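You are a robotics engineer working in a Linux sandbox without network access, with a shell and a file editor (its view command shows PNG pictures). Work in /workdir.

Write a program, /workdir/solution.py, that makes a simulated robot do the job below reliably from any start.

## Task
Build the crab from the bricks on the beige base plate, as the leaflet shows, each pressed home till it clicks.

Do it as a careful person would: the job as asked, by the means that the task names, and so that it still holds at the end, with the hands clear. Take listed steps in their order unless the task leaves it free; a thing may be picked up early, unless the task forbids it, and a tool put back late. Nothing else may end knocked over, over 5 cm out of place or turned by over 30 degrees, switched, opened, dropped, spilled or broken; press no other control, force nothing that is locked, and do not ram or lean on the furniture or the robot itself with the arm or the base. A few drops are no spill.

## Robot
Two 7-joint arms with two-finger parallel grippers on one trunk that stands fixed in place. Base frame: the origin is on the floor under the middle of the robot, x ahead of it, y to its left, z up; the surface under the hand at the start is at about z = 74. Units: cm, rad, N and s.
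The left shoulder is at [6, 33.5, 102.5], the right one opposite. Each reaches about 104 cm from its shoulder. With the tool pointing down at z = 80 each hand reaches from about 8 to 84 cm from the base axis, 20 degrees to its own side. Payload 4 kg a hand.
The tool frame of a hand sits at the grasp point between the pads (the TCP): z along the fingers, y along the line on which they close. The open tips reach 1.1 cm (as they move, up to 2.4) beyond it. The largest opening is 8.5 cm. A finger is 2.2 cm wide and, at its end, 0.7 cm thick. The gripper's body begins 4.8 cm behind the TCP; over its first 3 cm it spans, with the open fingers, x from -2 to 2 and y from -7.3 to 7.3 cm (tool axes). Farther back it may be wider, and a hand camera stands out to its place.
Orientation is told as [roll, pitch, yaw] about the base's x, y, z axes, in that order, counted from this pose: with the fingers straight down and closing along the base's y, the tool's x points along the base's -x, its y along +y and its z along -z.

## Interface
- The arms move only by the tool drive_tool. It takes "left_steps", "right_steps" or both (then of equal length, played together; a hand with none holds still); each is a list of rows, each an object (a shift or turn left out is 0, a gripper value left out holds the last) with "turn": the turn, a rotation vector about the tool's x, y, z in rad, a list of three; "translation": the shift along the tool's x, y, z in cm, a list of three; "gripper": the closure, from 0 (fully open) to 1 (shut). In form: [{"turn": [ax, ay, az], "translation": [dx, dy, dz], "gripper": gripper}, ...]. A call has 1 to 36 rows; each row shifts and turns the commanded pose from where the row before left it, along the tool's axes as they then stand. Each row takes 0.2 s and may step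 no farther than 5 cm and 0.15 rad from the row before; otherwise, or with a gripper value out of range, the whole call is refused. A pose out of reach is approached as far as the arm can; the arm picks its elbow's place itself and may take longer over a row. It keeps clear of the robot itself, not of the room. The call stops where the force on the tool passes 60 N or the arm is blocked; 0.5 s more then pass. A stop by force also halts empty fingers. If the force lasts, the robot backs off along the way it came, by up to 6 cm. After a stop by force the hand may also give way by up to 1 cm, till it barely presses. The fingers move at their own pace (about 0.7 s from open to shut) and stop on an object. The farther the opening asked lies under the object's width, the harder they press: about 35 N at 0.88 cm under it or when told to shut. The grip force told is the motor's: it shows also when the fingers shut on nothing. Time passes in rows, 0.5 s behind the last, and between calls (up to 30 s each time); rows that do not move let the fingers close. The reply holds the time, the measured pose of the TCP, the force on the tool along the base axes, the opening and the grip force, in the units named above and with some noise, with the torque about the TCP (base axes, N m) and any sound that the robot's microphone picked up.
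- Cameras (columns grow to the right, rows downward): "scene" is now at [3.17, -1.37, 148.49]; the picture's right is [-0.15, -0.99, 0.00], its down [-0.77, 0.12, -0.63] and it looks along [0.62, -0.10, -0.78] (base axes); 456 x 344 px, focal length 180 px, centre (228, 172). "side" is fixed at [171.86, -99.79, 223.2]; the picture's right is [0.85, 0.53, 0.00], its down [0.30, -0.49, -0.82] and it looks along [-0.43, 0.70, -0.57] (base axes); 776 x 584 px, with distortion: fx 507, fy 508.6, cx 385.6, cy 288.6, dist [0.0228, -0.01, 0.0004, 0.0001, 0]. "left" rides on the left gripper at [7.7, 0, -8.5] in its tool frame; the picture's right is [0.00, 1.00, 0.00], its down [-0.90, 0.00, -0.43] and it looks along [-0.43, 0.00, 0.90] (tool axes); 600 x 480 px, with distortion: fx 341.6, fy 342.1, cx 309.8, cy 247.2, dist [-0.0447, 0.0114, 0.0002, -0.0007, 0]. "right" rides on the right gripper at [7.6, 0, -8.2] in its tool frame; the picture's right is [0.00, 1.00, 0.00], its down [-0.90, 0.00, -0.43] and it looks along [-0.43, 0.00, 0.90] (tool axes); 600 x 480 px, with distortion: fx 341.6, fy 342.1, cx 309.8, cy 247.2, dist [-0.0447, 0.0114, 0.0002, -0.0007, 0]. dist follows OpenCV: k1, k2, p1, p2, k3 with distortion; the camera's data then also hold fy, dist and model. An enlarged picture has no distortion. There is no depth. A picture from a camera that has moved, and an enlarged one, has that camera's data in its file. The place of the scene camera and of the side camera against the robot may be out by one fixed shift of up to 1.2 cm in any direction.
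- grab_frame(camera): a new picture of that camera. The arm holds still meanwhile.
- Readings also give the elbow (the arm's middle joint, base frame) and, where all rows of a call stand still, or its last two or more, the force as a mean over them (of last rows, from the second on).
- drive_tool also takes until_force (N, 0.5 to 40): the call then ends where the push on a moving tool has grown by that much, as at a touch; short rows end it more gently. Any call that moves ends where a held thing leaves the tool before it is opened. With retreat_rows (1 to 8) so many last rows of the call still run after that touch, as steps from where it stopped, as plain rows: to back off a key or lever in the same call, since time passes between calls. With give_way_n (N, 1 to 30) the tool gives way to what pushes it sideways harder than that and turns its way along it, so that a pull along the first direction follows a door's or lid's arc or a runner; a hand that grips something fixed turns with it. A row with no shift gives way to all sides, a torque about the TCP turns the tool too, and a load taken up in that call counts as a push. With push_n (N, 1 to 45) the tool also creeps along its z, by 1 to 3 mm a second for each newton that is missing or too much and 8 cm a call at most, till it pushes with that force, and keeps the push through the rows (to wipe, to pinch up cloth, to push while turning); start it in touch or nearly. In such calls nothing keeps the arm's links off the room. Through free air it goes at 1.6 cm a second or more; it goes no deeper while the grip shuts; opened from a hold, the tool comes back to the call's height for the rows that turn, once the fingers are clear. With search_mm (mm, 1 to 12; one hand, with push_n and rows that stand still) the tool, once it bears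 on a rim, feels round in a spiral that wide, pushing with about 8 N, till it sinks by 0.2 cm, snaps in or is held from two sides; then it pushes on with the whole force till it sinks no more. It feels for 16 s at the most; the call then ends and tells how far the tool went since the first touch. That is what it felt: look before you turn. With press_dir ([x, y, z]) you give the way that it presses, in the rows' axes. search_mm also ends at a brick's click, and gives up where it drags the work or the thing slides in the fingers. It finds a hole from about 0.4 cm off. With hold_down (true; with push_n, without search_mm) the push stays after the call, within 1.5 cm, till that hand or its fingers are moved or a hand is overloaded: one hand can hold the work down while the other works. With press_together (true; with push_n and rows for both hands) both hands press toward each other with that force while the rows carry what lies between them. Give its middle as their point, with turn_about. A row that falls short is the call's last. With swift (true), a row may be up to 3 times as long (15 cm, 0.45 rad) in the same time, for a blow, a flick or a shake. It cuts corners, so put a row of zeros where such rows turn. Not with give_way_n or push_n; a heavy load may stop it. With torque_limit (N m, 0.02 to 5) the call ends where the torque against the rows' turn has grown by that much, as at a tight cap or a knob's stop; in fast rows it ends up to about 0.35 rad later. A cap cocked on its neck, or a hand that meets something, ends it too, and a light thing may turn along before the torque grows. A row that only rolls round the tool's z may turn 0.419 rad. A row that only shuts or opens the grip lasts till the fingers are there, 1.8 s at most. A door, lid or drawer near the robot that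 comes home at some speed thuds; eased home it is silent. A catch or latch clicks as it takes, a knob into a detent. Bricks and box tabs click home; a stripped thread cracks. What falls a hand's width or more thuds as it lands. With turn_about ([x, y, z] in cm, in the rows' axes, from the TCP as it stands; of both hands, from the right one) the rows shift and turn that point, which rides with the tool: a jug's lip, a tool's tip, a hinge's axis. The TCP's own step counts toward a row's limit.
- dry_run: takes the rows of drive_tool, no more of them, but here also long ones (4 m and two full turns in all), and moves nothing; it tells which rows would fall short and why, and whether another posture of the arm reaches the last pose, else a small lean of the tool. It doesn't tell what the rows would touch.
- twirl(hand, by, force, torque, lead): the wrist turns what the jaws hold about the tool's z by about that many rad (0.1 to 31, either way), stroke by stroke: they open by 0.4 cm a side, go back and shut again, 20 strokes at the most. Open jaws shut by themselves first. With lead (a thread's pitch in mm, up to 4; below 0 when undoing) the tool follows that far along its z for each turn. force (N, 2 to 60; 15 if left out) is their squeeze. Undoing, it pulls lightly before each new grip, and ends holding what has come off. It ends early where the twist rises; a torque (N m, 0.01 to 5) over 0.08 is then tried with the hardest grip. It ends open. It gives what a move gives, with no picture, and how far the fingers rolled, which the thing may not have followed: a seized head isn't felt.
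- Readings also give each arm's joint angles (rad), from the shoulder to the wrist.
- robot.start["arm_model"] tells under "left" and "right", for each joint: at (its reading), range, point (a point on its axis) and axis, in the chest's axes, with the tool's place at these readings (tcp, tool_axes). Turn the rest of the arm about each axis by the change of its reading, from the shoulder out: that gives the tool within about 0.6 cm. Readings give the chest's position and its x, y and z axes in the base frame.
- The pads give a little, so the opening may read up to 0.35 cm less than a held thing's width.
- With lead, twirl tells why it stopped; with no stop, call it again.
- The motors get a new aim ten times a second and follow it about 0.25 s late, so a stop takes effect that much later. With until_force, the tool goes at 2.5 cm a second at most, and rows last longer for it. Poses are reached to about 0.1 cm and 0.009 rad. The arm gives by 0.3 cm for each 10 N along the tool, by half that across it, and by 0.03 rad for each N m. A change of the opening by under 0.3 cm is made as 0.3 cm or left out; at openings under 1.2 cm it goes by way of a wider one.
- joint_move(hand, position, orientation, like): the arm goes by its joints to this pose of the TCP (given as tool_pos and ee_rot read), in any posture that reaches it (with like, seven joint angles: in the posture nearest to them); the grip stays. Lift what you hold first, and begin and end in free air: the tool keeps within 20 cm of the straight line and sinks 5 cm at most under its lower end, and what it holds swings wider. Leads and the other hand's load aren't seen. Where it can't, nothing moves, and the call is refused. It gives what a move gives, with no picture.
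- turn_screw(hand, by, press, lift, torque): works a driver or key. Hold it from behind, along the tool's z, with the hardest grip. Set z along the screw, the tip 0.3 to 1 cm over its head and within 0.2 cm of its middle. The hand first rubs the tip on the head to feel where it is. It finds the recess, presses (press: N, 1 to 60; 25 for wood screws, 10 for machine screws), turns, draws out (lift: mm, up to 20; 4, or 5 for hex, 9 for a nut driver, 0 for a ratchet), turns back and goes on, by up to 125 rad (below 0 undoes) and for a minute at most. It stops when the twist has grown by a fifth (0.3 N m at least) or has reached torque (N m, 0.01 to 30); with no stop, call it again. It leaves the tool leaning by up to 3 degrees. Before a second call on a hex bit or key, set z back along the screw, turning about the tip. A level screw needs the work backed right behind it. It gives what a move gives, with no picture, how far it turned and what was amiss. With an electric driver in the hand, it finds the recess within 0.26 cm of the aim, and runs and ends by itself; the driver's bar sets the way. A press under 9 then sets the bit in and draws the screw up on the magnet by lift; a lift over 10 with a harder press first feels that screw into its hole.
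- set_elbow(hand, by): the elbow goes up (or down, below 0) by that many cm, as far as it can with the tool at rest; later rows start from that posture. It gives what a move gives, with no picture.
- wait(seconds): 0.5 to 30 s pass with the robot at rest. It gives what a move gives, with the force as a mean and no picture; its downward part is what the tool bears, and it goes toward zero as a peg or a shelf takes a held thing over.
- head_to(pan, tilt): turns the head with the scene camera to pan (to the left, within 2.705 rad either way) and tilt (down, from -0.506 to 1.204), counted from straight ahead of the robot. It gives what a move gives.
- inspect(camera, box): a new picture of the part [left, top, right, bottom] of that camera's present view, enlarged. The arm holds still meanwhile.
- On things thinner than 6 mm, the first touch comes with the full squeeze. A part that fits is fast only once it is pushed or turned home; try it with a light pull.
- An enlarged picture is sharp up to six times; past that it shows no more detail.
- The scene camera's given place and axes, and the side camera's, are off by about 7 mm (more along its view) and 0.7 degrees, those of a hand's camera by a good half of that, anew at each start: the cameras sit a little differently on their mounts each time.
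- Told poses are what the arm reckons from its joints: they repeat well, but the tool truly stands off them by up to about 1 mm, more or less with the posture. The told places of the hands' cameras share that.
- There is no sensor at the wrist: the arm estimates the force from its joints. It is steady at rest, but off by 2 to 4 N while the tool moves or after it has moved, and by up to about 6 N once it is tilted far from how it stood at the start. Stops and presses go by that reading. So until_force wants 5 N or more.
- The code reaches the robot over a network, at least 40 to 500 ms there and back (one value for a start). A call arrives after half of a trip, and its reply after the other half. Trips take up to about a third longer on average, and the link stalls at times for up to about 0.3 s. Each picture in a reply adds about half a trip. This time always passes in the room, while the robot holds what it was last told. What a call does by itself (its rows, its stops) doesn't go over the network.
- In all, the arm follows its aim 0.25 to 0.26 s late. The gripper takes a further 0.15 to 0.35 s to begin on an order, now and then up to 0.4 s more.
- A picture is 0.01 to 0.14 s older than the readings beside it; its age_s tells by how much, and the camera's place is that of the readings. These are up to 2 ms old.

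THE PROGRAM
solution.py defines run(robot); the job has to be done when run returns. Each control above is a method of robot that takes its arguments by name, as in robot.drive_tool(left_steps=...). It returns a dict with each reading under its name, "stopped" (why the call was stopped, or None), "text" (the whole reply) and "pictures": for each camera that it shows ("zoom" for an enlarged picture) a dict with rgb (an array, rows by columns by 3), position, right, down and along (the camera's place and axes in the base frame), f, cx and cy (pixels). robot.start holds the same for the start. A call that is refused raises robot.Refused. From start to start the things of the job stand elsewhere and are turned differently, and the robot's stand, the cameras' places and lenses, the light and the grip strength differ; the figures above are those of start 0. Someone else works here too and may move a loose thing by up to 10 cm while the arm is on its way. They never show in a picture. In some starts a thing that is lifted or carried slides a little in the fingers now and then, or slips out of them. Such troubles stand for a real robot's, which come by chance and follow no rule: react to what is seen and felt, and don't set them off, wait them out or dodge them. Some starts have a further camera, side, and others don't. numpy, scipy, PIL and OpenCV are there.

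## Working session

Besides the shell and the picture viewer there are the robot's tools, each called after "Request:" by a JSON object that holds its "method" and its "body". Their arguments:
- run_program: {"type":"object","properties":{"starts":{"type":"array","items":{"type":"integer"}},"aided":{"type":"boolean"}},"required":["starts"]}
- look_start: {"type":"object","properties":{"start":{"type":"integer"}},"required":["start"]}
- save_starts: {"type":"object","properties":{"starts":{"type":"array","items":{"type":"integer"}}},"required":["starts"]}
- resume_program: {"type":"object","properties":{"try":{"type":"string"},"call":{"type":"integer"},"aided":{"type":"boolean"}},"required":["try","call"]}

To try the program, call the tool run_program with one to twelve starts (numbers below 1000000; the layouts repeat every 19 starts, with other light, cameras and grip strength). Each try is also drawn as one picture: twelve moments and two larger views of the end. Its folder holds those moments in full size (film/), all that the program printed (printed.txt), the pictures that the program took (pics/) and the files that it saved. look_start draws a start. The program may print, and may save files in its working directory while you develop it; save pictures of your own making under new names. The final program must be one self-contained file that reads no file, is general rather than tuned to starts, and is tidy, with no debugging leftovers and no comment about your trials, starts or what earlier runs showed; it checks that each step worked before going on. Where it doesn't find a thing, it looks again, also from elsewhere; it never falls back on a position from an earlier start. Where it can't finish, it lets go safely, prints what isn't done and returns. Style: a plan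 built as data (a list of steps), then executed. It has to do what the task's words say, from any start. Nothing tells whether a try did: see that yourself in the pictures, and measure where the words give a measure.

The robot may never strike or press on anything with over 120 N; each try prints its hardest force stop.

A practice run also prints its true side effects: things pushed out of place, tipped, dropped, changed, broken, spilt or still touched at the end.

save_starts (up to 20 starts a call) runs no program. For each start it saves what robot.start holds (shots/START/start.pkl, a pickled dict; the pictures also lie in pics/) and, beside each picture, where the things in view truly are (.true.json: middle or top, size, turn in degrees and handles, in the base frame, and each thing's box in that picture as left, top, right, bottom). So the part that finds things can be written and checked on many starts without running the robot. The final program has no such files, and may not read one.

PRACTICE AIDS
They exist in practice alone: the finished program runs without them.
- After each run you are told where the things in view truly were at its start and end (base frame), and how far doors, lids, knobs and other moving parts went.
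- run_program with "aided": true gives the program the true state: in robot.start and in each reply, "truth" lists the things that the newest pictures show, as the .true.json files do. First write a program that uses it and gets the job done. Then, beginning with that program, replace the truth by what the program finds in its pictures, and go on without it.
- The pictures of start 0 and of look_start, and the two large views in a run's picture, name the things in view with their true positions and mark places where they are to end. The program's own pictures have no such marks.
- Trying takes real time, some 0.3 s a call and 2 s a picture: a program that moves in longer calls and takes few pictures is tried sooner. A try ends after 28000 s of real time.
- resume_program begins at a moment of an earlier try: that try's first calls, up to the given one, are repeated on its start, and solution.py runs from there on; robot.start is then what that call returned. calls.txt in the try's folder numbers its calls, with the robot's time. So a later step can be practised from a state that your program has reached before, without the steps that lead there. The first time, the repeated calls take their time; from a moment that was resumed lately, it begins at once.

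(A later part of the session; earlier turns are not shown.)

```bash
        correction = calibrate(*self.look_round(hand, place, 16 + 5 * (self.setbacks % 2), 4), hand.table)
        if correction is None:
            raise Setback('the %s camera showed too little to steer by' % hand.name)
        hand.correction, hand.calibrated = correction, True

    # -------------------------------------------------- the plate

    def look_at_work(self):
        """Finds the work anew, from higher up and all over the table if need be."""
        hand, last = self.builder, self.scene.work
        for height, winding in ((14, np.clip(hand.winding(hand.aim), 0.3, 5.4)), (22, 0.4)):
            T = hand.facing_out(*last[:2, 3], hand.table + height, winding=winding)
            if any(thing.kind is PLATE for thing in self.look_from(hand, shifted(T, -3 * T[:3, 0]))[1]):
                return
        self.survey(self.random.uniform(-8, 8))
        if self.scene.work is last:
            raise Setback('the base plate is not to be seen')

    def plate_slack(self, work):
        """How much reach the builder has to spare for the steps to come, with the work at this pose."""
        tools = [work @ seat_of(step) @ hold_pose(step.kind, 0)[0] for step in PLAN if step not in self.scene.built]
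        return min(self.builder.slack(backed(tool, 5)) for tool in tools)

    def lay_out(self):
        """Brings the plate well within the builder's reach and settles on a place for handing bricks over."""
        for _ in range(4):
            work, goal = self.scene.work, self.plate_goal()
            sweep = [Thing(PLATE, shifted(work, t * (goal - work)[:3, 3])) for t in np.linspace(0, 1, 5)]
            self.hand_over = self.hand_over_place(sweep[-1])
            if apart(goal, work) < 1:
                return
            while in_way := [brick for brick in self.scene.bricks
                             if min(gap(footprint(brick) + 0.5 * UP, plate) for plate in sweep) < 0.8]:
                self.set_aside(in_way[0], sweep)
            self.drag_plate(goal)
        if self.plate_slack(self.scene.work) < 0:
            raise Setback('the base plate is out of reach')

    def plate_goal(self):
        work, room = self.scene.work, self.scene.free_room([])
        if self.plate_slack(work) > 1.5 and look_up(room, footprint(Thing(PLATE, work), -1)).min() > 0:
            return work
        options = []
        for shift in itertools.product(np.arange(-20.0, 13), np.arange(-12.0, 13), [0]):
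            plate = Thing(PLATE, shifted(work, shift))
            if look_up(room, apply(plate.pose, PLATE.shape.corners)).min() > 1:
                nearness = [max(0, 3 - gap(footprint(brick) + 0.5 * UP, plate))
                            for brick in self.scene.bricks if apart(brick.pose, plate.pose) < 20]
                strain = max(0, 4 - self.plate_slack(plate.pose))
                options.append((np.linalg.norm(shift) + sum(nearness) + 8 * strain, plate.pose))
        return self.choose(options)[1] if options else work

    def hand_over_place(self, plate):
        """A stretch of table beside the plate that both hands reach, as a thing to keep free."""
        room = self.scene.free_room([plate])
        spots = map_spots(room > 0)
        farthest = np.max([np.linalg.norm(spots - hand.shoulder[:2], axis=1) for hand in self.hands], axis=0)
        merit = np.minimum(look_up(room, spots), 6) - np.maximum(farthest - 66, 0) - 0.01 * farthest
        return Thing(HAND_OVER, flat(*spots[merit.argmax()], self.builder.table, 0))

    def drag_plate(self, goal):
        """Draws the work along the table with the shut fingertips pressed on it."""
        hand, options = self.builder, []
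        self.look_at_work()
        way = (goal - self.scene.work)[:3, 3] * (1, 1, 0)
        for thing, spin in itertools.product(self.scene.work_things(), np.arange(4) * np.pi / 2):
            places = [(x, y) for x in (-3.2, 0, 3.2) for y in (-6.4, -3.2, 0, 3.2, 6.4)] if thing.kind is PLATE else [(0, 0)]
            for x, y in places if not thing.kind.hold else []:
                top = thing.pose @ upright(x, y, thing.kind.shape.size[2] + tip_length(0), spin)
                grip = leaned(hand, Grip(top, thing.pose, 0))
                if grip and hand.reaches(shifted(grip.tool, way)) and \
                        self.scene.clearance(apply(shifted(grip.tool, 0.8 * UP), hand_points(0)), hand.table) > 0.3:
                    lean = np.linalg.norm(grip.tool[:2, 2])
                    options.append((0.3 * apart(top, self.scene.work) + 0.05 * hand.winding(top) + 5 * lean, grip.tool))
        if not options:
            raise Stuck('the work offers no place to draw it by')
        tool = self.choose(options)[1]
        self.travel(hand, shifted(tool, 1.2 * UP), width=0)
        if hand.feel(tool, 1):
            hand.move(shifted(hand.aim, way), pace=0.5, push_n=9)
        hand.move(shifted(hand.aim, 3 * UP), rest=1)
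        hand.aim = hand.tool
        self.look_at_work()

    # -------------------------------------------------- fetching bricks

    def room_for(self, hand, grip, brick=None):
        return self.scene.clearance(apply(grip.tool, hand_points(grip.width + FINGER_PLAY)), hand.table, brick)

    def building_grip(self, step, brick):
        """An upright grip with which the builder can take the brick straight to its seat, or None."""
        hand, options = self.builder, []
        for spin, T in itertools.product((0, np.pi), likenesses(brick)):
            hold, width = hold_pose(step.kind, spin, step.by_studs)
            grip, seated = Grip(T @ hold, T, width), self.scene.work @ seat_of(step) @ hold
            if hand.reaches(seated) and hand.reaches(backed(grip.tool, LOOK_BACK)):
                room = self.room_for(hand, grip, brick)
                if room > 0.1:
                    off_plate = apart(seated @ hand.mount, self.scene.work)
                    turning = abs(hand.winding(seated) - hand.winding(grip.tool))
                    options.append((0.2 * off_plate + 0.2 * turning - 3 * min(room, 0.8), grip))
        return self.choose(options)[1]

    def fetching_grip(self, bricks):
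        """The hand, the brick and the grip with which one of these bricks is lifted most safely."""
        options = []
        for hand, brick in itertools.product(self.hands, bricks):
            kind, (x, y, _) = brick.kind, brick.kind.shape.size
            holds = [(spin, slide * x) for spin in (0, np.pi) for slide in (0, -0.3, 0.3) if not (kind.hold and slide > 0)]
            if not kind.hold and y < x < 3.3:
                holds += [(np.pi / 2, 0), (-np.pi / 2, 0)]
            for T, (spin, slide) in itertools.product(likenesses(brick) if kind.period < np.pi else [brick.pose], holds):
                hold, width = hold_pose(kind, spin, slide=slide)
                grip = leaned(hand, Grip(T @ hold, T, width))
                if grip:
                    room, (lean, skew) = self.room_for(hand, grip, brick), abs(grip.tool[2, :2])
                    effort = width + abs(hand.winding(grip.tool) - hand.winding(hand.aim)) + 4 * (hand is not self.builder)
                    options.append((6 * skew + 2 * lean + 0.5 * abs(slide) + 0.05 * effort
                                    - 4 * min(room, 0.6) + 10 * (room < 0), (hand, brick, grip)))
        if not options:
            raise Stuck('a %s lies out of reach' % bricks[0].kind.name)
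        return self.choose(options)[1]

    def look_closely(self, hand, brick, grip):
        """Looks at a brick from over its grip; returns it, and the grip fitted to where it truly lies."""
        self.travel(hand, backed(grip.tool, LOOK_BACK), width=min(grip.width + FINGER_PLAY + 1, MAX_WIDTH))
        for found in self.look(hand)[1]:
            if found.kind is brick.kind and apart(found.pose, brick.pose) < 1.5:
                T = min(likenesses(found), key=lambda T: abs(wrap(yaw_of(T) - yaw_of(grip.brick))))
                if brick.kind is BLACK_ROUND:
                    T = pose(T[:3, 3], grip.brick[:3, :3])
                T = at_height(T, np.clip(T[2, 3], hand.table - 0.1, hand.table + 0.1))
                if abs(wrap(yaw_of(T) - yaw_of(grip.brick))) < 0.2:
                    return found, Grip(T @ np.linalg.inv(grip.brick) @ grip.tool, T, grip.width)
        self.scene.forget(brick)
        raise Setback('the %s is not where it was seen' % brick.kind.name)

    def pick(self, hand, brick, grip, by_studs=False):
        brick, grip = self.look_closely(hand, brick, grip)
        if by_studs:
            grip = self.felt_height(hand, grip)
        self.close_on(hand, brick.kind, grip)
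        self.scene.forget(brick)

    def felt_height(self, hand, grip):
        """The grip corrected by feeling for the tops of the studs."""
        top = at_height(grip.tool, grip.brick[2, 3] + BRICK_H + STUD_H + tip_length(0))
        hand.move(shifted(top, 0.7 * UP), width=0, rest=2)
        if not hand.feel(top, 0.4):
            raise Setback('the brick was not to be felt')
        error = (hand.tool - top)[2, 3] * UP
        hand.move(shifted(top, UP))
        return Grip(shifted(grip.tool, error), shifted(grip.brick, error), grip.width)

    def close_on(self, hand, kind, grip):
        opening = min(grip.width + FINGER_PLAY, MAX_WIDTH)
        over = 0.8 + tip_length(opening) - apply(np.linalg.inv(grip.tool) @ grip.brick, kind.shape.outer)[:, 2].min()
        hand.move(backed(grip.tool, over), width=opening, rest=2)
        aim = hand.aim_for(grip.tool)
        if not hand.move(backed(aim, over - 0.2), aim, pace=0.5, until_force=8):
            hand.move(backed(hand.aim, 4))
            raise Setback('the fingers met something beside the %s' % kind.name)
        hand.move(0)
        if not -0.45 < hand.width - grip.width < 0.6:
            hand.move(opening, backed(hand.aim, 4))
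            raise Setback('the fingers missed the %s' % kind.name)
        # The pads centre the brick between them and square it up, unless they caught it askew.
        held = np.linalg.inv(hand.tool) @ grip.brick
        across = max((*held[:3, :3].T, *-held[:3, :3].T), key=lambda axis: axis[1])
        squaring = np.cross(across, (0, 1, 0)) * (1 if hand.width < grip.width + 0.1 else 0.5)
        middle = apply(held, kind.shape.size * UP / 2) * (1, 0, 1)
        held = pose(middle, turn(squaring) @ held[:3, :3]) @ pose(-kind.shape.size * UP / 2)
        self.holder, self.held = hand, Thing(kind, held)

    def find_spot(self, hand, held, width, avoid=(), step=None):
        """The tool pose for putting a held brick down in the clear; with a step, where the builder can take it."""
        room, edge = self.scene.free_room([*self.scene.things(), *avoid]), self.scene.free_room([])
        rest = resting(held)
        fingers = [apply(T, hand_points(w + FINGER_PLAY)) for T, w in ((rest, width), hold_pose(held.kind, 0))]
        needed = np.vstack([footprint(Thing(held.kind, np.eye(4)))] + [points[points[:, 2] < 2.4] for points in fingers])
        if tilt_of(rest @ held.pose) > 0.1:
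            needed = np.vstack([needed, 1.5 * held.kind.shape.radius * np.vstack([np.eye(3)[:2], -np.eye(3)[:2]])])
        spots = map_spots(room > 1.5)[::3]
        users = (hand, self.builder) if step else (hand,)
        farthest = np.max([np.linalg.norm(spots - user.shoulder[:2], axis=1) for user in users], axis=0)
        detour = np.linalg.norm(spots - (self.scene.work if step else hand.aim)[:2, 3], axis=1)
        ease = 0.15 * np.minimum(look_up(edge, spots), 7) - 0.02 * detour - 0.15 * np.maximum(farthest - 65, 0)
        options = []
        for yaw in np.arange(12) * np.pi / 6:
            margin = look_up(room, spots[:, None] + apply(flat(0, 0, 0, yaw), needed)[:, :2]).min(axis=1, initial=9)
            merit, found = np.minimum(margin, 2.5) + ease - 99 * (margin < 0.7) - 99 * (farthest > 70), 0
            for i in np.argsort(-merit)[:np.clip((merit > -50).sum(), 0, 150)]:
                T = flat(*spots[i], hand.table, yaw)
                grip = Grip(T @ rest, T @ rest @ held.pose, width)
                if hand.reaches(grip.tool) and hand.reaches(backed(grip.tool, 6)) and self.room_for(hand, grip) > 0.3 \
                        and (step is None or self.building_grip(step, Thing(held.kind, T))):
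                    options.append((0.1 * abs(hand.winding(grip.tool) - hand.winding(hand.aim)) - merit[i], grip.tool))
                    break
        return self.choose(options)[1]

    def put_down(self, avoid=(), step=None):
        hand = self.holder
        for wishes in ((avoid, step), (avoid,), ()):
            tool = self.find_spot(hand, self.held, hand.width, *wishes)
            if tool is not None:
                break
        else:
            raise Stuck('there is no room to put a brick down')
        self.travel(hand, shifted(tool, 3.1 * UP))
        hand.feel(tool, 0.6)
        self.check_hold()
        if hand.tool[2, 3] > tool[2, 3] + 1.5:
            self.look_from(hand, hand.facing_out(*tool[:2, 3], hand.table + 14))
            raise Setback('something lies where the %s was to go' % self.held.kind.name)
        self.let_go()

    def let_go(self):
        hand, brick = self.holder, Thing(self.held.kind, self.holder.tool @ self.held.pose)
        self.holder = self.held = None
        if tilt_of(brick.pose) < 0.1:
            self.scene.bricks.append(Thing(brick.kind, flat(*brick.pose[:2, 3], hand.table, yaw_of(brick.pose))))
        else:
            self.strays.append(brick)
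        hand.move(hand.width + FINGER_PLAY, backed(hand.aim, 3 + 4 * np.linalg.norm(hand.aim[:2, 2])), pace=1.5)

    def set_aside(self, brick, avoid=()):
        self.pick(*self.fetching_grip([brick]))
        self.put_down([*avoid, self.hand_over])

    def take(self, step):
        """Ends with the step's brick in the builder's hand, by way of the table where it lies awkwardly."""
        for _ in range(5):
            if not self.scene.bricks_of(step.kind):
                self.search_for(step.kind, 1)
            bricks = sorted(self.scene.bricks_of(step.kind), key=lambda brick: apart(brick.pose, self.hand_over.pose))
            for brick in bricks:
                if grip := self.building_grip(step, brick):
                    return self.pick(self.builder, brick, grip, step.by_studs)
            hand, brick, grip = self.fetching_grip(bricks)
            others = [other for other in self.scene.bricks if other is not brick]
            held = Thing(brick.kind, np.linalg.inv(grip.tool) @ grip.brick)
            fingers = apply(grip.tool, hand_points(grip.width + FINGER_PLAY))
            if others and min(gap(fingers, other) for other in others) < 0:
                self.set_aside(min(others, key=lambda other: gap(fingers, other)), [brick])
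            elif others and self.find_spot(hand, held, grip.width, step=step) is None:
                self.set_aside(min(others, key=lambda other: apart(other.pose, self.hand_over.pose)))
            else:
                self.pick(hand, brick, grip)
                self.put_down(step=step)
        raise Setback('the %s is not yet within reach' % step.kind.name)

    # -------------------------------------------------- bricks that got away

    def search_for(self, kind, count):
        """Looks the table over for bricks; if too few stand there, an odd patch of their colour is taken for one."""
        views = self.survey(self.random.uniform(-8, 8))
        if len(self.scene.bricks_of(kind)) < count:
            place = self.scene.odd_place(views, kind.colour, self.builder.table)
            if place is not None:
                self.strays.append(Thing(kind, pose(place)))
            raise Setback('a %s is missing' % kind.name)

    def recover(self):
        """Finds a stray brick and, unless it stands on the table, sets it down there more nearly upright."""
        kind, last = self.strays[-1]
        hand = min(self.hands, key=lambda hand: np.linalg.norm(hand.shoulder - last[:3, 3]))
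        before = self.scene.bricks
        views, _ = self.look_round(hand, last[:3, 3], 15, 0)
        known = [brick for brick in self.scene.bricks if any(apart(brick.pose, old.pose) < 1 for old in before)]
        brick = find_stray(views, kind, last[:3, 3], self.scene.work_things() + known, hand.table)
        if brick is None:
            self.strays.pop()
            self.scene.searched.append(last[:3, 3])
            return self.search_for(kind, sum(step.kind is kind for step in PLAN if step not in self.scene.built))
        body = apply(brick.pose, kind.shape.skin(self.random, 200)[0])
        self.scene.bricks = [other for other in self.scene.bricks if gap(body, other) > -0.3]
        if tilt_of(brick.pose) < 0.08 and brick.pose[2, 3] < hand.table + 0.4:
            self.strays.pop()
            return self.scene.bricks.append(Thing(kind, flat(*brick.pose[:2, 3], hand.table, yaw_of(brick.pose))))
        self.strays[-1] = brick
        hand, grip = self.righting_grip(brick)
        self.travel(hand, backed(grip.tool, LOOK_BACK), width=min(grip.width + FINGER_PLAY + 1, MAX_WIDTH))
        leeway = (0.3, 0.3, 0.3, 0.02, 0.02, 0.02)
        result = fit([hand.look()], alone(kind), grip.brick, leeway, 0.4, 0.03, self.scene.things())
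        if result.outline > 0.45:
            grip = Grip(shifted(grip.tool, (result.pose - grip.brick)[:3, 3]), result.pose, grip.width)
        self.close_on(hand, kind, grip)
        self.strays.pop()
        self.put_down()

    def righting_grip(self, brick):
        options = []
        for (cost, plain), hand in itertools.product(sorted(righting_grips(brick), key=lambda item: item[0]), self.hands):
            grip = leaned(hand, plain)
            if grip:
                room = self.room_for(hand, grip)
                change = np.linalg.norm(step_between(plain.tool, grip.tool) * (1, 1, 1, 3, 3, 3))
                options.append((cost + change - 4 * min(room, 0.4) + 3 * (room < 0), (hand, grip)))
        if not options:
            raise Stuck('a %s lies where it cannot be gripped' % brick.kind.name)
        return self.choose(options)[1]

    # -------------------------------------------------- building

    def sight_held(self, view, known):
        """Measures how the brick sits in the fingers, where it may have slid since it was last seen."""
        kind, expected, work = self.held.kind, view.tool @ self.held.pose, self.scene.work_things()
        x, y, z = view.tool[:3, :3].T
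        ways = np.array([np.r_[x, 0, 0, 0], np.r_[z, 0, 0, 0], np.r_[0, 0, 0, y]])
        spins = kind is not BLACK_ROUND
        leeway = np.array([0.08, 0.1, 0.06, 0.003, 0.008, 0.004 * spins]) * (0.3 if known else 1)
        result = fit([view], alone(kind), expected, leeway, blockers=work)
        slid = fit([view], alone(kind), expected, (0.2, 0.15, 0.4, 0.005, 0.08, 0.005 * spins), 0.8, 0.15, work, ways)
        if slid.evidence > result.evidence + 0.15 * abs(result.evidence) + 5:
            result = slid
        held = np.linalg.inv(view.tool) @ result.pose
        if result.outline > 0.45:
            self.held = Thing(kind, held)
        if result.outline <= 0.45 or tilt_of(FINGERS_DOWN @ held) > 0.1:
            raise Setback('the %s has slid in the fingers' % kind.name)
        return Thing(kind, result.pose)

    def sight(self, step, known=True):
        """Measures the held brick and the work in one picture; returns the tool pose that seats the brick."""
        hand, last, parts = self.builder, self.scene.work, self.scene.parts()
        view = hand.look()
        brick = self.sight_held(view, known)
        if known:
            result = fit([view], parts, last, level(0.3, 0.1, 0.004, 0.02), 0.5, 0.025, [brick])
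            work = result.pose if result.outline > 0.5 else None
        else:
            work = find_work(view, parts, hand.table, last, [brick])
        if work is None or apart(work, last) > 1.2:
            raise Setback('the base plate is not where it was seen')
        self.scene.work = work
        return work @ seat_of(step) @ np.linalg.inv(self.held.pose)

    def lower_to_seat(self, step):
        """Sets the held brick on its studs, coming down a little clear of its neighbours."""
        hand = self.builder
        seat = self.scene.work @ seat_of(step)
        rise = (self.scene.top_along(seat, seat, 7) + 1.2 - seat[2, 3]) * UP
        self.travel(hand, shifted(seat @ np.linalg.inv(self.held.pose), rise))
        aside = 0.25 * self.scene.work[:3, :3] @ open_side(step, self.scene.built)
        aim = hand.aim_for(shifted(self.sight(step, known=False), aside))
        if not hand.move(shifted(aim, rise - 0.3 * UP), shifted(aim, (STUD_H + 0.6) * UP), pace=0.5, until_force=8):
            self.check_hold()
            raise Setback('the %s met something over its seat' % step.kind.name)
        tool = self.sight(step)
        hand.clicked = False
        hand.feel(tool, 0.2)
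        self.check_hold()
        if hand.tool[2, 3] > tool[2, 3] + STUD_H + 0.3:
            raise Setback('the %s met something over its seat' % step.kind.name)
        return tool

    def find_studs(self, step, tool):
        """Slides the brick lightly round on the stud tops till it sinks in; the plate then follows it."""
        hand = self.builder
        touch = hand.tool[2, 3]
        unloaded = hand.aim_for(at_height(tool, touch)) @ np.linalg.inv(at_height(tool, touch))
        for radii, twist in RINGS:
            centre = hand.loaded(unloaded @ at_height(tool, touch), 0.35)
            rings = [(r * np.cos(a), r * np.sin(a), 0, 0, 0, twist) for r in radii for a in np.arange(8) * np.pi / 4]
            hand.move(centre, *(nudged(centre, np.array(offset)) for offset in rings), centre, rest=1)
            self.check_hold()
            if hand.clicked or hand.tool[2, 3] < max(touch - 0.06, tool[2, 3] + STUD_H - 0.035):
                return
            with contextlib.suppress(Setback):
                tool = self.sight(step)

    def stand_back(self, step):
        """Lets go of a brick on its seat, rises and looks; returns how far it stands off, in the seat's axes."""
        hand, parts = self.builder, [*self.scene.parts(), Thing(step.kind, seat_of(step))]
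        start = hand.aim
        hand.move(*([hand.width + 0.9] if hand is self.holder else []), shifted(start, 2.5 * UP), pace=1.5)
        self.holder = self.held = None
        hand.move(shifted(start, 5 * UP), width=max(hand.width, 6), rest=3)
        view = hand.look()
        work = find_work(view, parts, hand.table, self.scene.work)
        if work is not None:
            self.scene.work = work
        seat = self.scene.work @ seat_of(step)
        leeway = level(0.3, 0.3, 0.05, 0.05 * (step.kind is not BLACK_ROUND))
        result = fit([view], alone(step.kind), seat, leeway, 0.3, 0.03, self.scene.work_things())
        return step_between(np.eye(4), np.linalg.inv(seat) @ result.pose) if result.outline > 0.4 else np.full(6, np.inf)

    def press(self, step, place):
        """Presses on a place of the brick with the shut fingertips."""
        hand = self.builder
        seat = self.scene.work @ seat_of(step)
        spin = np.pi * (abs(wrap(yaw_of(hand.aim @ FINGERS_DOWN) - yaw_of(seat))) > np.pi / 2)
        tool = seat @ upright(*(place + tip_length(0) * UP), spin)
        hand.move(0, shifted(tool, 1.3 * UP), rest=1)
        hand.feel(tool, 0.4)
        hand.push(54)

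    def press_home(self, step):
        """Pushes the brick in as far as the grip allows, then with the fingertips till it clicks."""
        hand = self.builder
        hand.push(8 if step.by_studs else 30, travel=0.4)
        offset = self.stand_back(step)
        for place in press_places(step.kind) * 2:
            if hand.clicked or np.linalg.norm(offset[:2]) > 0.25:
                break
            self.press(step, place)
            offset = self.stand_back(step)
        lies_home = np.linalg.norm(offset * (1, 1, 1, 3, 3, 3)) < 0.13
        if not (lies_home or hand.clicked and self.shows_built(step, offset)):
            self.strays.append(Thing(step.kind, self.scene.work @ seat_of(step)))
            raise Setback('the %s did not go home' % step.kind.name)

    def shows_built(self, step, offset):
        """Whether a brick that has clicked is on its own seat, with a second look where the first leaves doubt."""
        if np.linalg.norm(offset[:3]) < 0.4:
            return True
        self.look_at_work()
        brick = Thing(step.kind, self.scene.work @ seat_of(step))
        view = self.builder.look()
        return fit([view], alone(step.kind), brick.pose, level(0.1, 0.1, 0.01, 0.01), blockers=self.scene.work_things()).outline > 0.4

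    def build(self, step):
        if self.setbacks and (self.holder or not self.strays):
            self.look_at_work()
        if self.holder:
            self.put_down(step=step if self.held.kind is step.kind else None)
        for _ in range(5):
            if self.strays:
                self.recover()
        if self.strays:
            raise Setback('the %s is not yet upright' % self.strays[-1].kind.name)
        self.lay_out()
        self.take(step)
        self.find_studs(step, self.lower_to_seat(step))
        self.press_home(step)
        self.scene.built.append(step)

    # -------------------------------------------------- the whole job

    def persist(self, action, *arguments):
        """Does something, starting over after each setback."""
        for self.setbacks in range(ATTEMPTS):
            try:
                return action(*arguments)
            except Setback as setback:
                print('trying again, as', setback)
        raise Stuck('the same step failed %d times' % ATTEMPTS)

    def carry_out(self, plan):
        self.persist(self.get_ready)
        for step in plan:
            self.persist(self.build, step)
        self.persist(self.look_at_work)

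    def wind_up(self):
        """Puts down what is held and takes both hands clear."""
        if self.holder:
            self.put_down()
        for hand in self.hands:
            self.park(hand)


def run(robot):
    job = Job(robot)
    for stage in (lambda: job.carry_out(PLAN), lambda: job.persist(job.wind_up)):
        try:
            stage()
        except (Stuck, robot.Refused) as reason:
            print('giving up, as', reason)
    for step in PLAN:
        if step not in job.scene.built:
            print('not done: the %s of step %d' % (step.kind.name, step.number))
E
python - <<'E'
p='src/1_model.py'; s=open(p).read()
s=s.replace("import itertools\n","import contextlib\nimport itertools\n")
open(p,'w').write(s)
p='src/2_vision.py'; s=open(p).read()
s=s.replace("""# outline: the mean weight of the body's edges; evidence: the sum of all weights above what grain gives.
Fit = namedtuple('Fit', 'pose outline evidence')""","""# The mean weight of the body's edges, that of all edges, and the sum of all weights above what grain gives.
Fit = namedtuple('Fit', 'pose outline support evidence')""")
s=s.replace("return Fit(T, 0.0, 0.0)","return Fit(T, 0.0, 0.0, 0.0)").replace("max(body.sum(), 20), (weight - 0.4).sum())","max(body.sum(), 20), weight.mean(), (weight - 0.4).sum())")
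s=s.replace("""        if result.outline < 0.47 or suits < (0.15 if colour == BLACK else 0.3) or unseen > 0.05:
""","""        if result.outline < 0.47 or result.support < (0.43 if colour == WHITE else 0.47) or unseen > 0.05 \\
                or suits < (0.15 if colour == BLACK else 0.3):
""")
s=s.replace("    return bricks\n\n\n\ndef","    return bricks\n\n\ndef")
open(p,'w').write(s)
p='src/3_hand.py'; s=open(p).read()
s=s.replace('''    def reaches(self, T):
        return self.slack(T) > 0 and 0.1 < self.winding(T) < 5.6
''','''    def reaches(self, T):
        """Whether the arm takes the tool pose T within its length and the ranges of its wrist."""
        out = self.outward(T[:3, 3])
        leans_out, leans_across = T[:3, 2] @ out, self.side * T[:3, 2] @ np.cross(out, UP)
        return self.slack(T) > 0 and 0.1 < self.winding(T) < 5.6 and -0.35 < leans_out < 0.7 and leans_across > -0.62

    def stands_at(self, T):
        return np.linalg.norm(step_between(self.tool, T) * (1, 1, 1, 10, 10, 10)) < 2
''')
s=s.replace("def push(self, limit, then, travel=1.0):","def push(self, limit, travel=1.0):")
s=s.replace('''        relaxed = at_height(touch, self.tool[2, 3] + 0.05)
        self.move(relaxed, *(stage if np.isscalar(stage) else shifted(relaxed, stage) for stage in then), pace=1.5, rest=1)
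''','''        self.move(nudged(touch, -slack * (1, 1, 0, 0, 0, 0) + (self.tool[2, 3] + 0.05 - touch[2, 3]) * np.eye(6)[2]), pace=1.5)
'''.replace("nudged(touch, -slack * (1, 1, 0, 0, 0, 0) + (self.tool[2, 3] + 0.05 - touch[2, 3]) * np.eye(6)[2])","at_height(stand, self.tool[2, 3] + 0.05)"))
s=s.replace("        touch, stand = self.aim, self.tool\n","        stand = self.tool\n")
s=s.replace('''"""From a light touch, pushes down till a brick clicks, the force reaches the limit or the tool has gone this far."""''','''"""Pushes down till a brick clicks, the force reaches the limit or the tool has gone this far; then eases off."""''')
open(p,'w').write(s)
p='src/4_scene.py'; s=open(p).read()
s=s.replace('''def look_up(grid, points):''','''def map_spots(mask):
    return AREA_LOW + MAP_CELL * np.argwhere(mask)[:, ::-1]


def look_up(grid, points):''')
s=s.replace('''        self.work, self.built, self.bricks = None, [], []
''','''        self.work, self.built, self.bricks = None, [], []
        self.searched = []                                                       # places where a stray was not
''')
s=s.replace('''    def forget(self, brick):''','''    def bricks_of(self, kind):
        return [brick for brick in self.bricks if brick.kind is kind]

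    def forget(self, brick):''')
s=s.replace('''    def top_along(self, A, B):
        """The height of the tallest thing that a hand passes between two poses."""''','''    def odd_place(self, views, colour, z):
        """Where the views show most of a colour that no known thing accounts for; None if there is no such place."""
        marks = [(unexplained(view, colour, self.things()) > 0.9).astype(np.uint8) for view in views]
        votes = sum(Chart(view, z + 1, AREA_LOW, AREA_SIZE, MAP_CELL, mark).labels == 1 for view, mark in zip(views, marks))
        votes = cv2.blur((votes * self.table).astype(np.float32), (5, 5))
        spots = [spot for spot in map_spots(votes > 0.15) if all(np.linalg.norm(spot - old[:2]) > 4 for old in self.searched)]
        return np.r_[spots[look_up(votes, spots).argmax()], z] if spots else None

    def top_along(self, A, B, margin):
        """The height of the tallest thing that a hand passes within a margin between two poses."""''').replace("thing) < 7), default","thing) < margin), default")
open(p,'w').write(s)
p='dev/shim.py'; s=open(p).read()
a=s.index("traced(Job,"); b=s.index("\n",a)
s=s[:a]+"traced(Job,'survey','tune','look_at_work','drag_plate','pick','felt_height','put_down','set_aside','take','lower_to_seat','find_studs','press','recover','stand_back','righting_grip','search_for','shows_built')"+s[b:]
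s=s.replace("verbose(Job,'sight','check_seat')","verbose(Job,'sight','stand_back')")
s=s.replace("self.go_on(plan[len(self.scene.built):STOP])","[self.persist(self.build,st) for st in plan[len(self.scene.built):STOP]]")
s=s.replace("    if not RESUME: return _init(self,robot)\n","""    if not RESUME:
        _init(self,robot)
        if HOOK: self.carry_out=lambda plan: HOOK(self)
        return
""")
s=s.replace("self.__dict__.setdefault('strays',[])","self.__dict__.setdefault('strays',[]); self.__dict__.setdefault('setbacks',0); self.__dict__.setdefault('random',np.random.default_rng(0))")
s=s.replace("print(repr((SPY.n,self.name,self.width,self.table,","print(repr((SPY.n,self.name,self.width,float(self.table),")
open(p,'w').write(s)
E
python dev/build.py dev/shim.py; python - <<'E'
import sys,time; sys.path.insert(0,'/workdir/dev')
from lib import *
for kind in KINDS:
    sh=kind.shape
    for name,R in [('up',np.eye(3)),('down',turn((np.pi,0,0))),('side',turn((np.pi/2,0,0))),('back',turn((0,-np.pi/2,0))),('face',turn((0,np.pi-0.55,0)))]:
        if name=='face' and not kind.hold: continue
        T=pose((60,0,0),R); T=shifted(T,(74-apply(T,sh.outer)[:,2].min())*UP)
        t=time.time(); G=sorted(righting_grips(Thing(kind,T)),key=lambda g:g[0])
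        G=[g for g in G if apply(g[1].tool,hand_points(g[1].width+FINGER_PLAY))[:,2].min()>74.1]
        if not G: print(kind.name,name,'NONE'); continue
        c,g=G[0]; held=Thing(kind,np.linalg.inv(g.tool)@g.brick); r=resting(held)
        print(kind.name[:18].ljust(18),name.ljust(5),len(G),'cost %.1f w %.1f lean %.2f -> %.2f after %.0f  %.1fs'%(c,g.width,np.arcsin(g.tool[2,0]),np.arcsin(r[2,0]),np.degrees(tilt_of(r@held.pose)),time.time()-t))
E
```

```text
white 2x4 brick    up    163 cost -1.0 w 3.2 lean 0.00 -> -0.00 after 0  0.1s
white 2x4 brick    down  230 cost 2.3 w 6.4 lean -0.62 -> 1.20 after 76  0.1s
white 2x4 brick    side  275 cost -0.4 w 6.4 lean 0.00 -> 1.20 after 21  0.1s
white 2x4 brick    back  322 cost -0.6 w 3.2 lean -0.30 -> 1.20 after 4  0.1s
white 2x2 brick    up    144 cost -1.0 w 3.2 lean 0.00 -> -0.00 after 0  0.1s
white 2x2 brick    down  158 cost 2.3 w 3.2 lean -0.62 -> 1.20 after 76  0.1s
white 2x2 brick    side  207 cost -0.4 w 3.2 lean 0.00 -> 1.20 after 21  0.1s
white 2x2 brick    back  247 cost -0.6 w 3.2 lean -0.30 -> 1.20 after 4  0.1s
orange 2x4 brick   up    163 cost -1.0 w 3.2 lean 0.00 -> -0.00 after 0  0.1s
orange 2x4 brick   down  230 cost 2.3 w 6.4 lean -0.62 -> 1.20 after 76  0.1s
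orange 2x4 brick   side  275 cost -0.4 w 6.4 lean 0.00 -> 1.20 after 21  0.1s
orange 2x4 brick   back  322 cost -0.6 w 3.2 lean -0.30 -> 1.20 after 4  0.1s
orange 2x2 sloped  up    63 cost -1.0 w 3.2 lean 0.00 -> -0.00 after 0  0.0s
orange 2x2 sloped  down  147 cost 2.3 w 3.2 lean -0.62 -> 1.20 after 76  0.1s
orange 2x2 sloped  side  107 cost 0.1 w 3.2 lean 0.00 -> 1.20 after 21  0.1s
orange 2x2 sloped  back  105 cost -0.4 w 3.2 lean 0.00 -> 1.20 after 21  0.1s
orange 2x2 sloped  face  65 cost 1.8 w 3.2 lean -0.62 -> 1.20 after 44  0.1s
red 2x4 brick      up    163 cost -1.0 w 3.2 lean 0.00 -> -0.00 after 0  0.1s
red 2x4 brick      down  230 cost 2.3 w 6.4 lean -0.62 -> 1.20 after 76  0.1s
red 2x4 brick      side  275 cost -0.4 w 6.4 lean 0.00 -> 1.20 after 21  0.1s
red 2x4 brick      back  322 cost -0.6 w 3.2 lean -0.30 -> 1.20 after 4  0.1s
red 2x6 brick      up    93 cost -1.0 w 3.2 lean 0.00 -> -0.00 after 0  0.0s
red 2x6 brick      down  140 cost 2.3 w 3.2 lean -0.62 -> 1.20 after 76  0.1s
red 2x6 brick      side  198 cost 3.5 w 2.3 lean -0.62 -> 0.95 after 90  0.1s
red 2x6 brick      back  341 cost -0.6 w 3.2 lean -0.30 -> 1.20 after 4  0.1s
red 2x3 sloped bri up    71 cost -1.0 w 3.2 lean 0.00 -> -0.00 after 0  0.0s
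red 2x3 sloped bri down  192 cost 2.3 w 3.2 lean -0.62 -> 1.20 after 76  0.1s
red 2x3 sloped bri side  200 cost 0.1 w 4.8 lean 0.00 -> 1.20 after 21  0.1s
red 2x3 sloped bri back  280 cost -0.4 w 3.2 lean 0.00 -> 1.20 after 21  0.1s
red 2x3 sloped bri face  104 cost 1.8 w 3.2 lean -0.62 -> 1.20 after 44  0.1s
red 2x4 sloped bri up    77 cost -1.0 w 6.4 lean 0.00 -> -0.00 after 0  0.0s
red 2x4 sloped bri down  213 cost 2.3 w 6.4 lean -0.62 -> 1.20 after 76  0.1s
red 2x4 sloped bri side  185 cost -0.3 w 3.2 lean 0.00 -> 1.20 after 21  0.1s
red 2x4 sloped bri back  124 cost -0.4 w 6.4 lean 0.00 -> 1.20 after 21  0.1s
red 2x4 sloped bri face  75 cost 1.8 w 6.4 lean -0.62 -> 1.20 after 44  0.1s
black round brick  up    68 cost -0.5 w 1.6 lean 0.00 -> -0.00 after 0  0.0s
black round brick  down  35 cost 3.1 w 1.6 lean 0.00 -> 1.20 after 111  0.1s
black round brick  side  22 cost 0.2 w 1.6 lean 0.00 -> 1.20 after 21  0.1s
black round brick  back  22 cost 0.2 w 1.6 lean 0.00 -> 1.20 after 21  0.1s
```

```bash
cd /workdir && ls && wc -l src/* solution.py
```

```text
dev
pics
runs
shots
solution.py
src
start0
   202 src/1_model.py
   414 src/2_vision.py
   157 src/3_hand.py
   149 src/4_scene.py
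   102 src/5_grips.py
   586 src/6_job.py
  1744 solution.py
  3354 total
```

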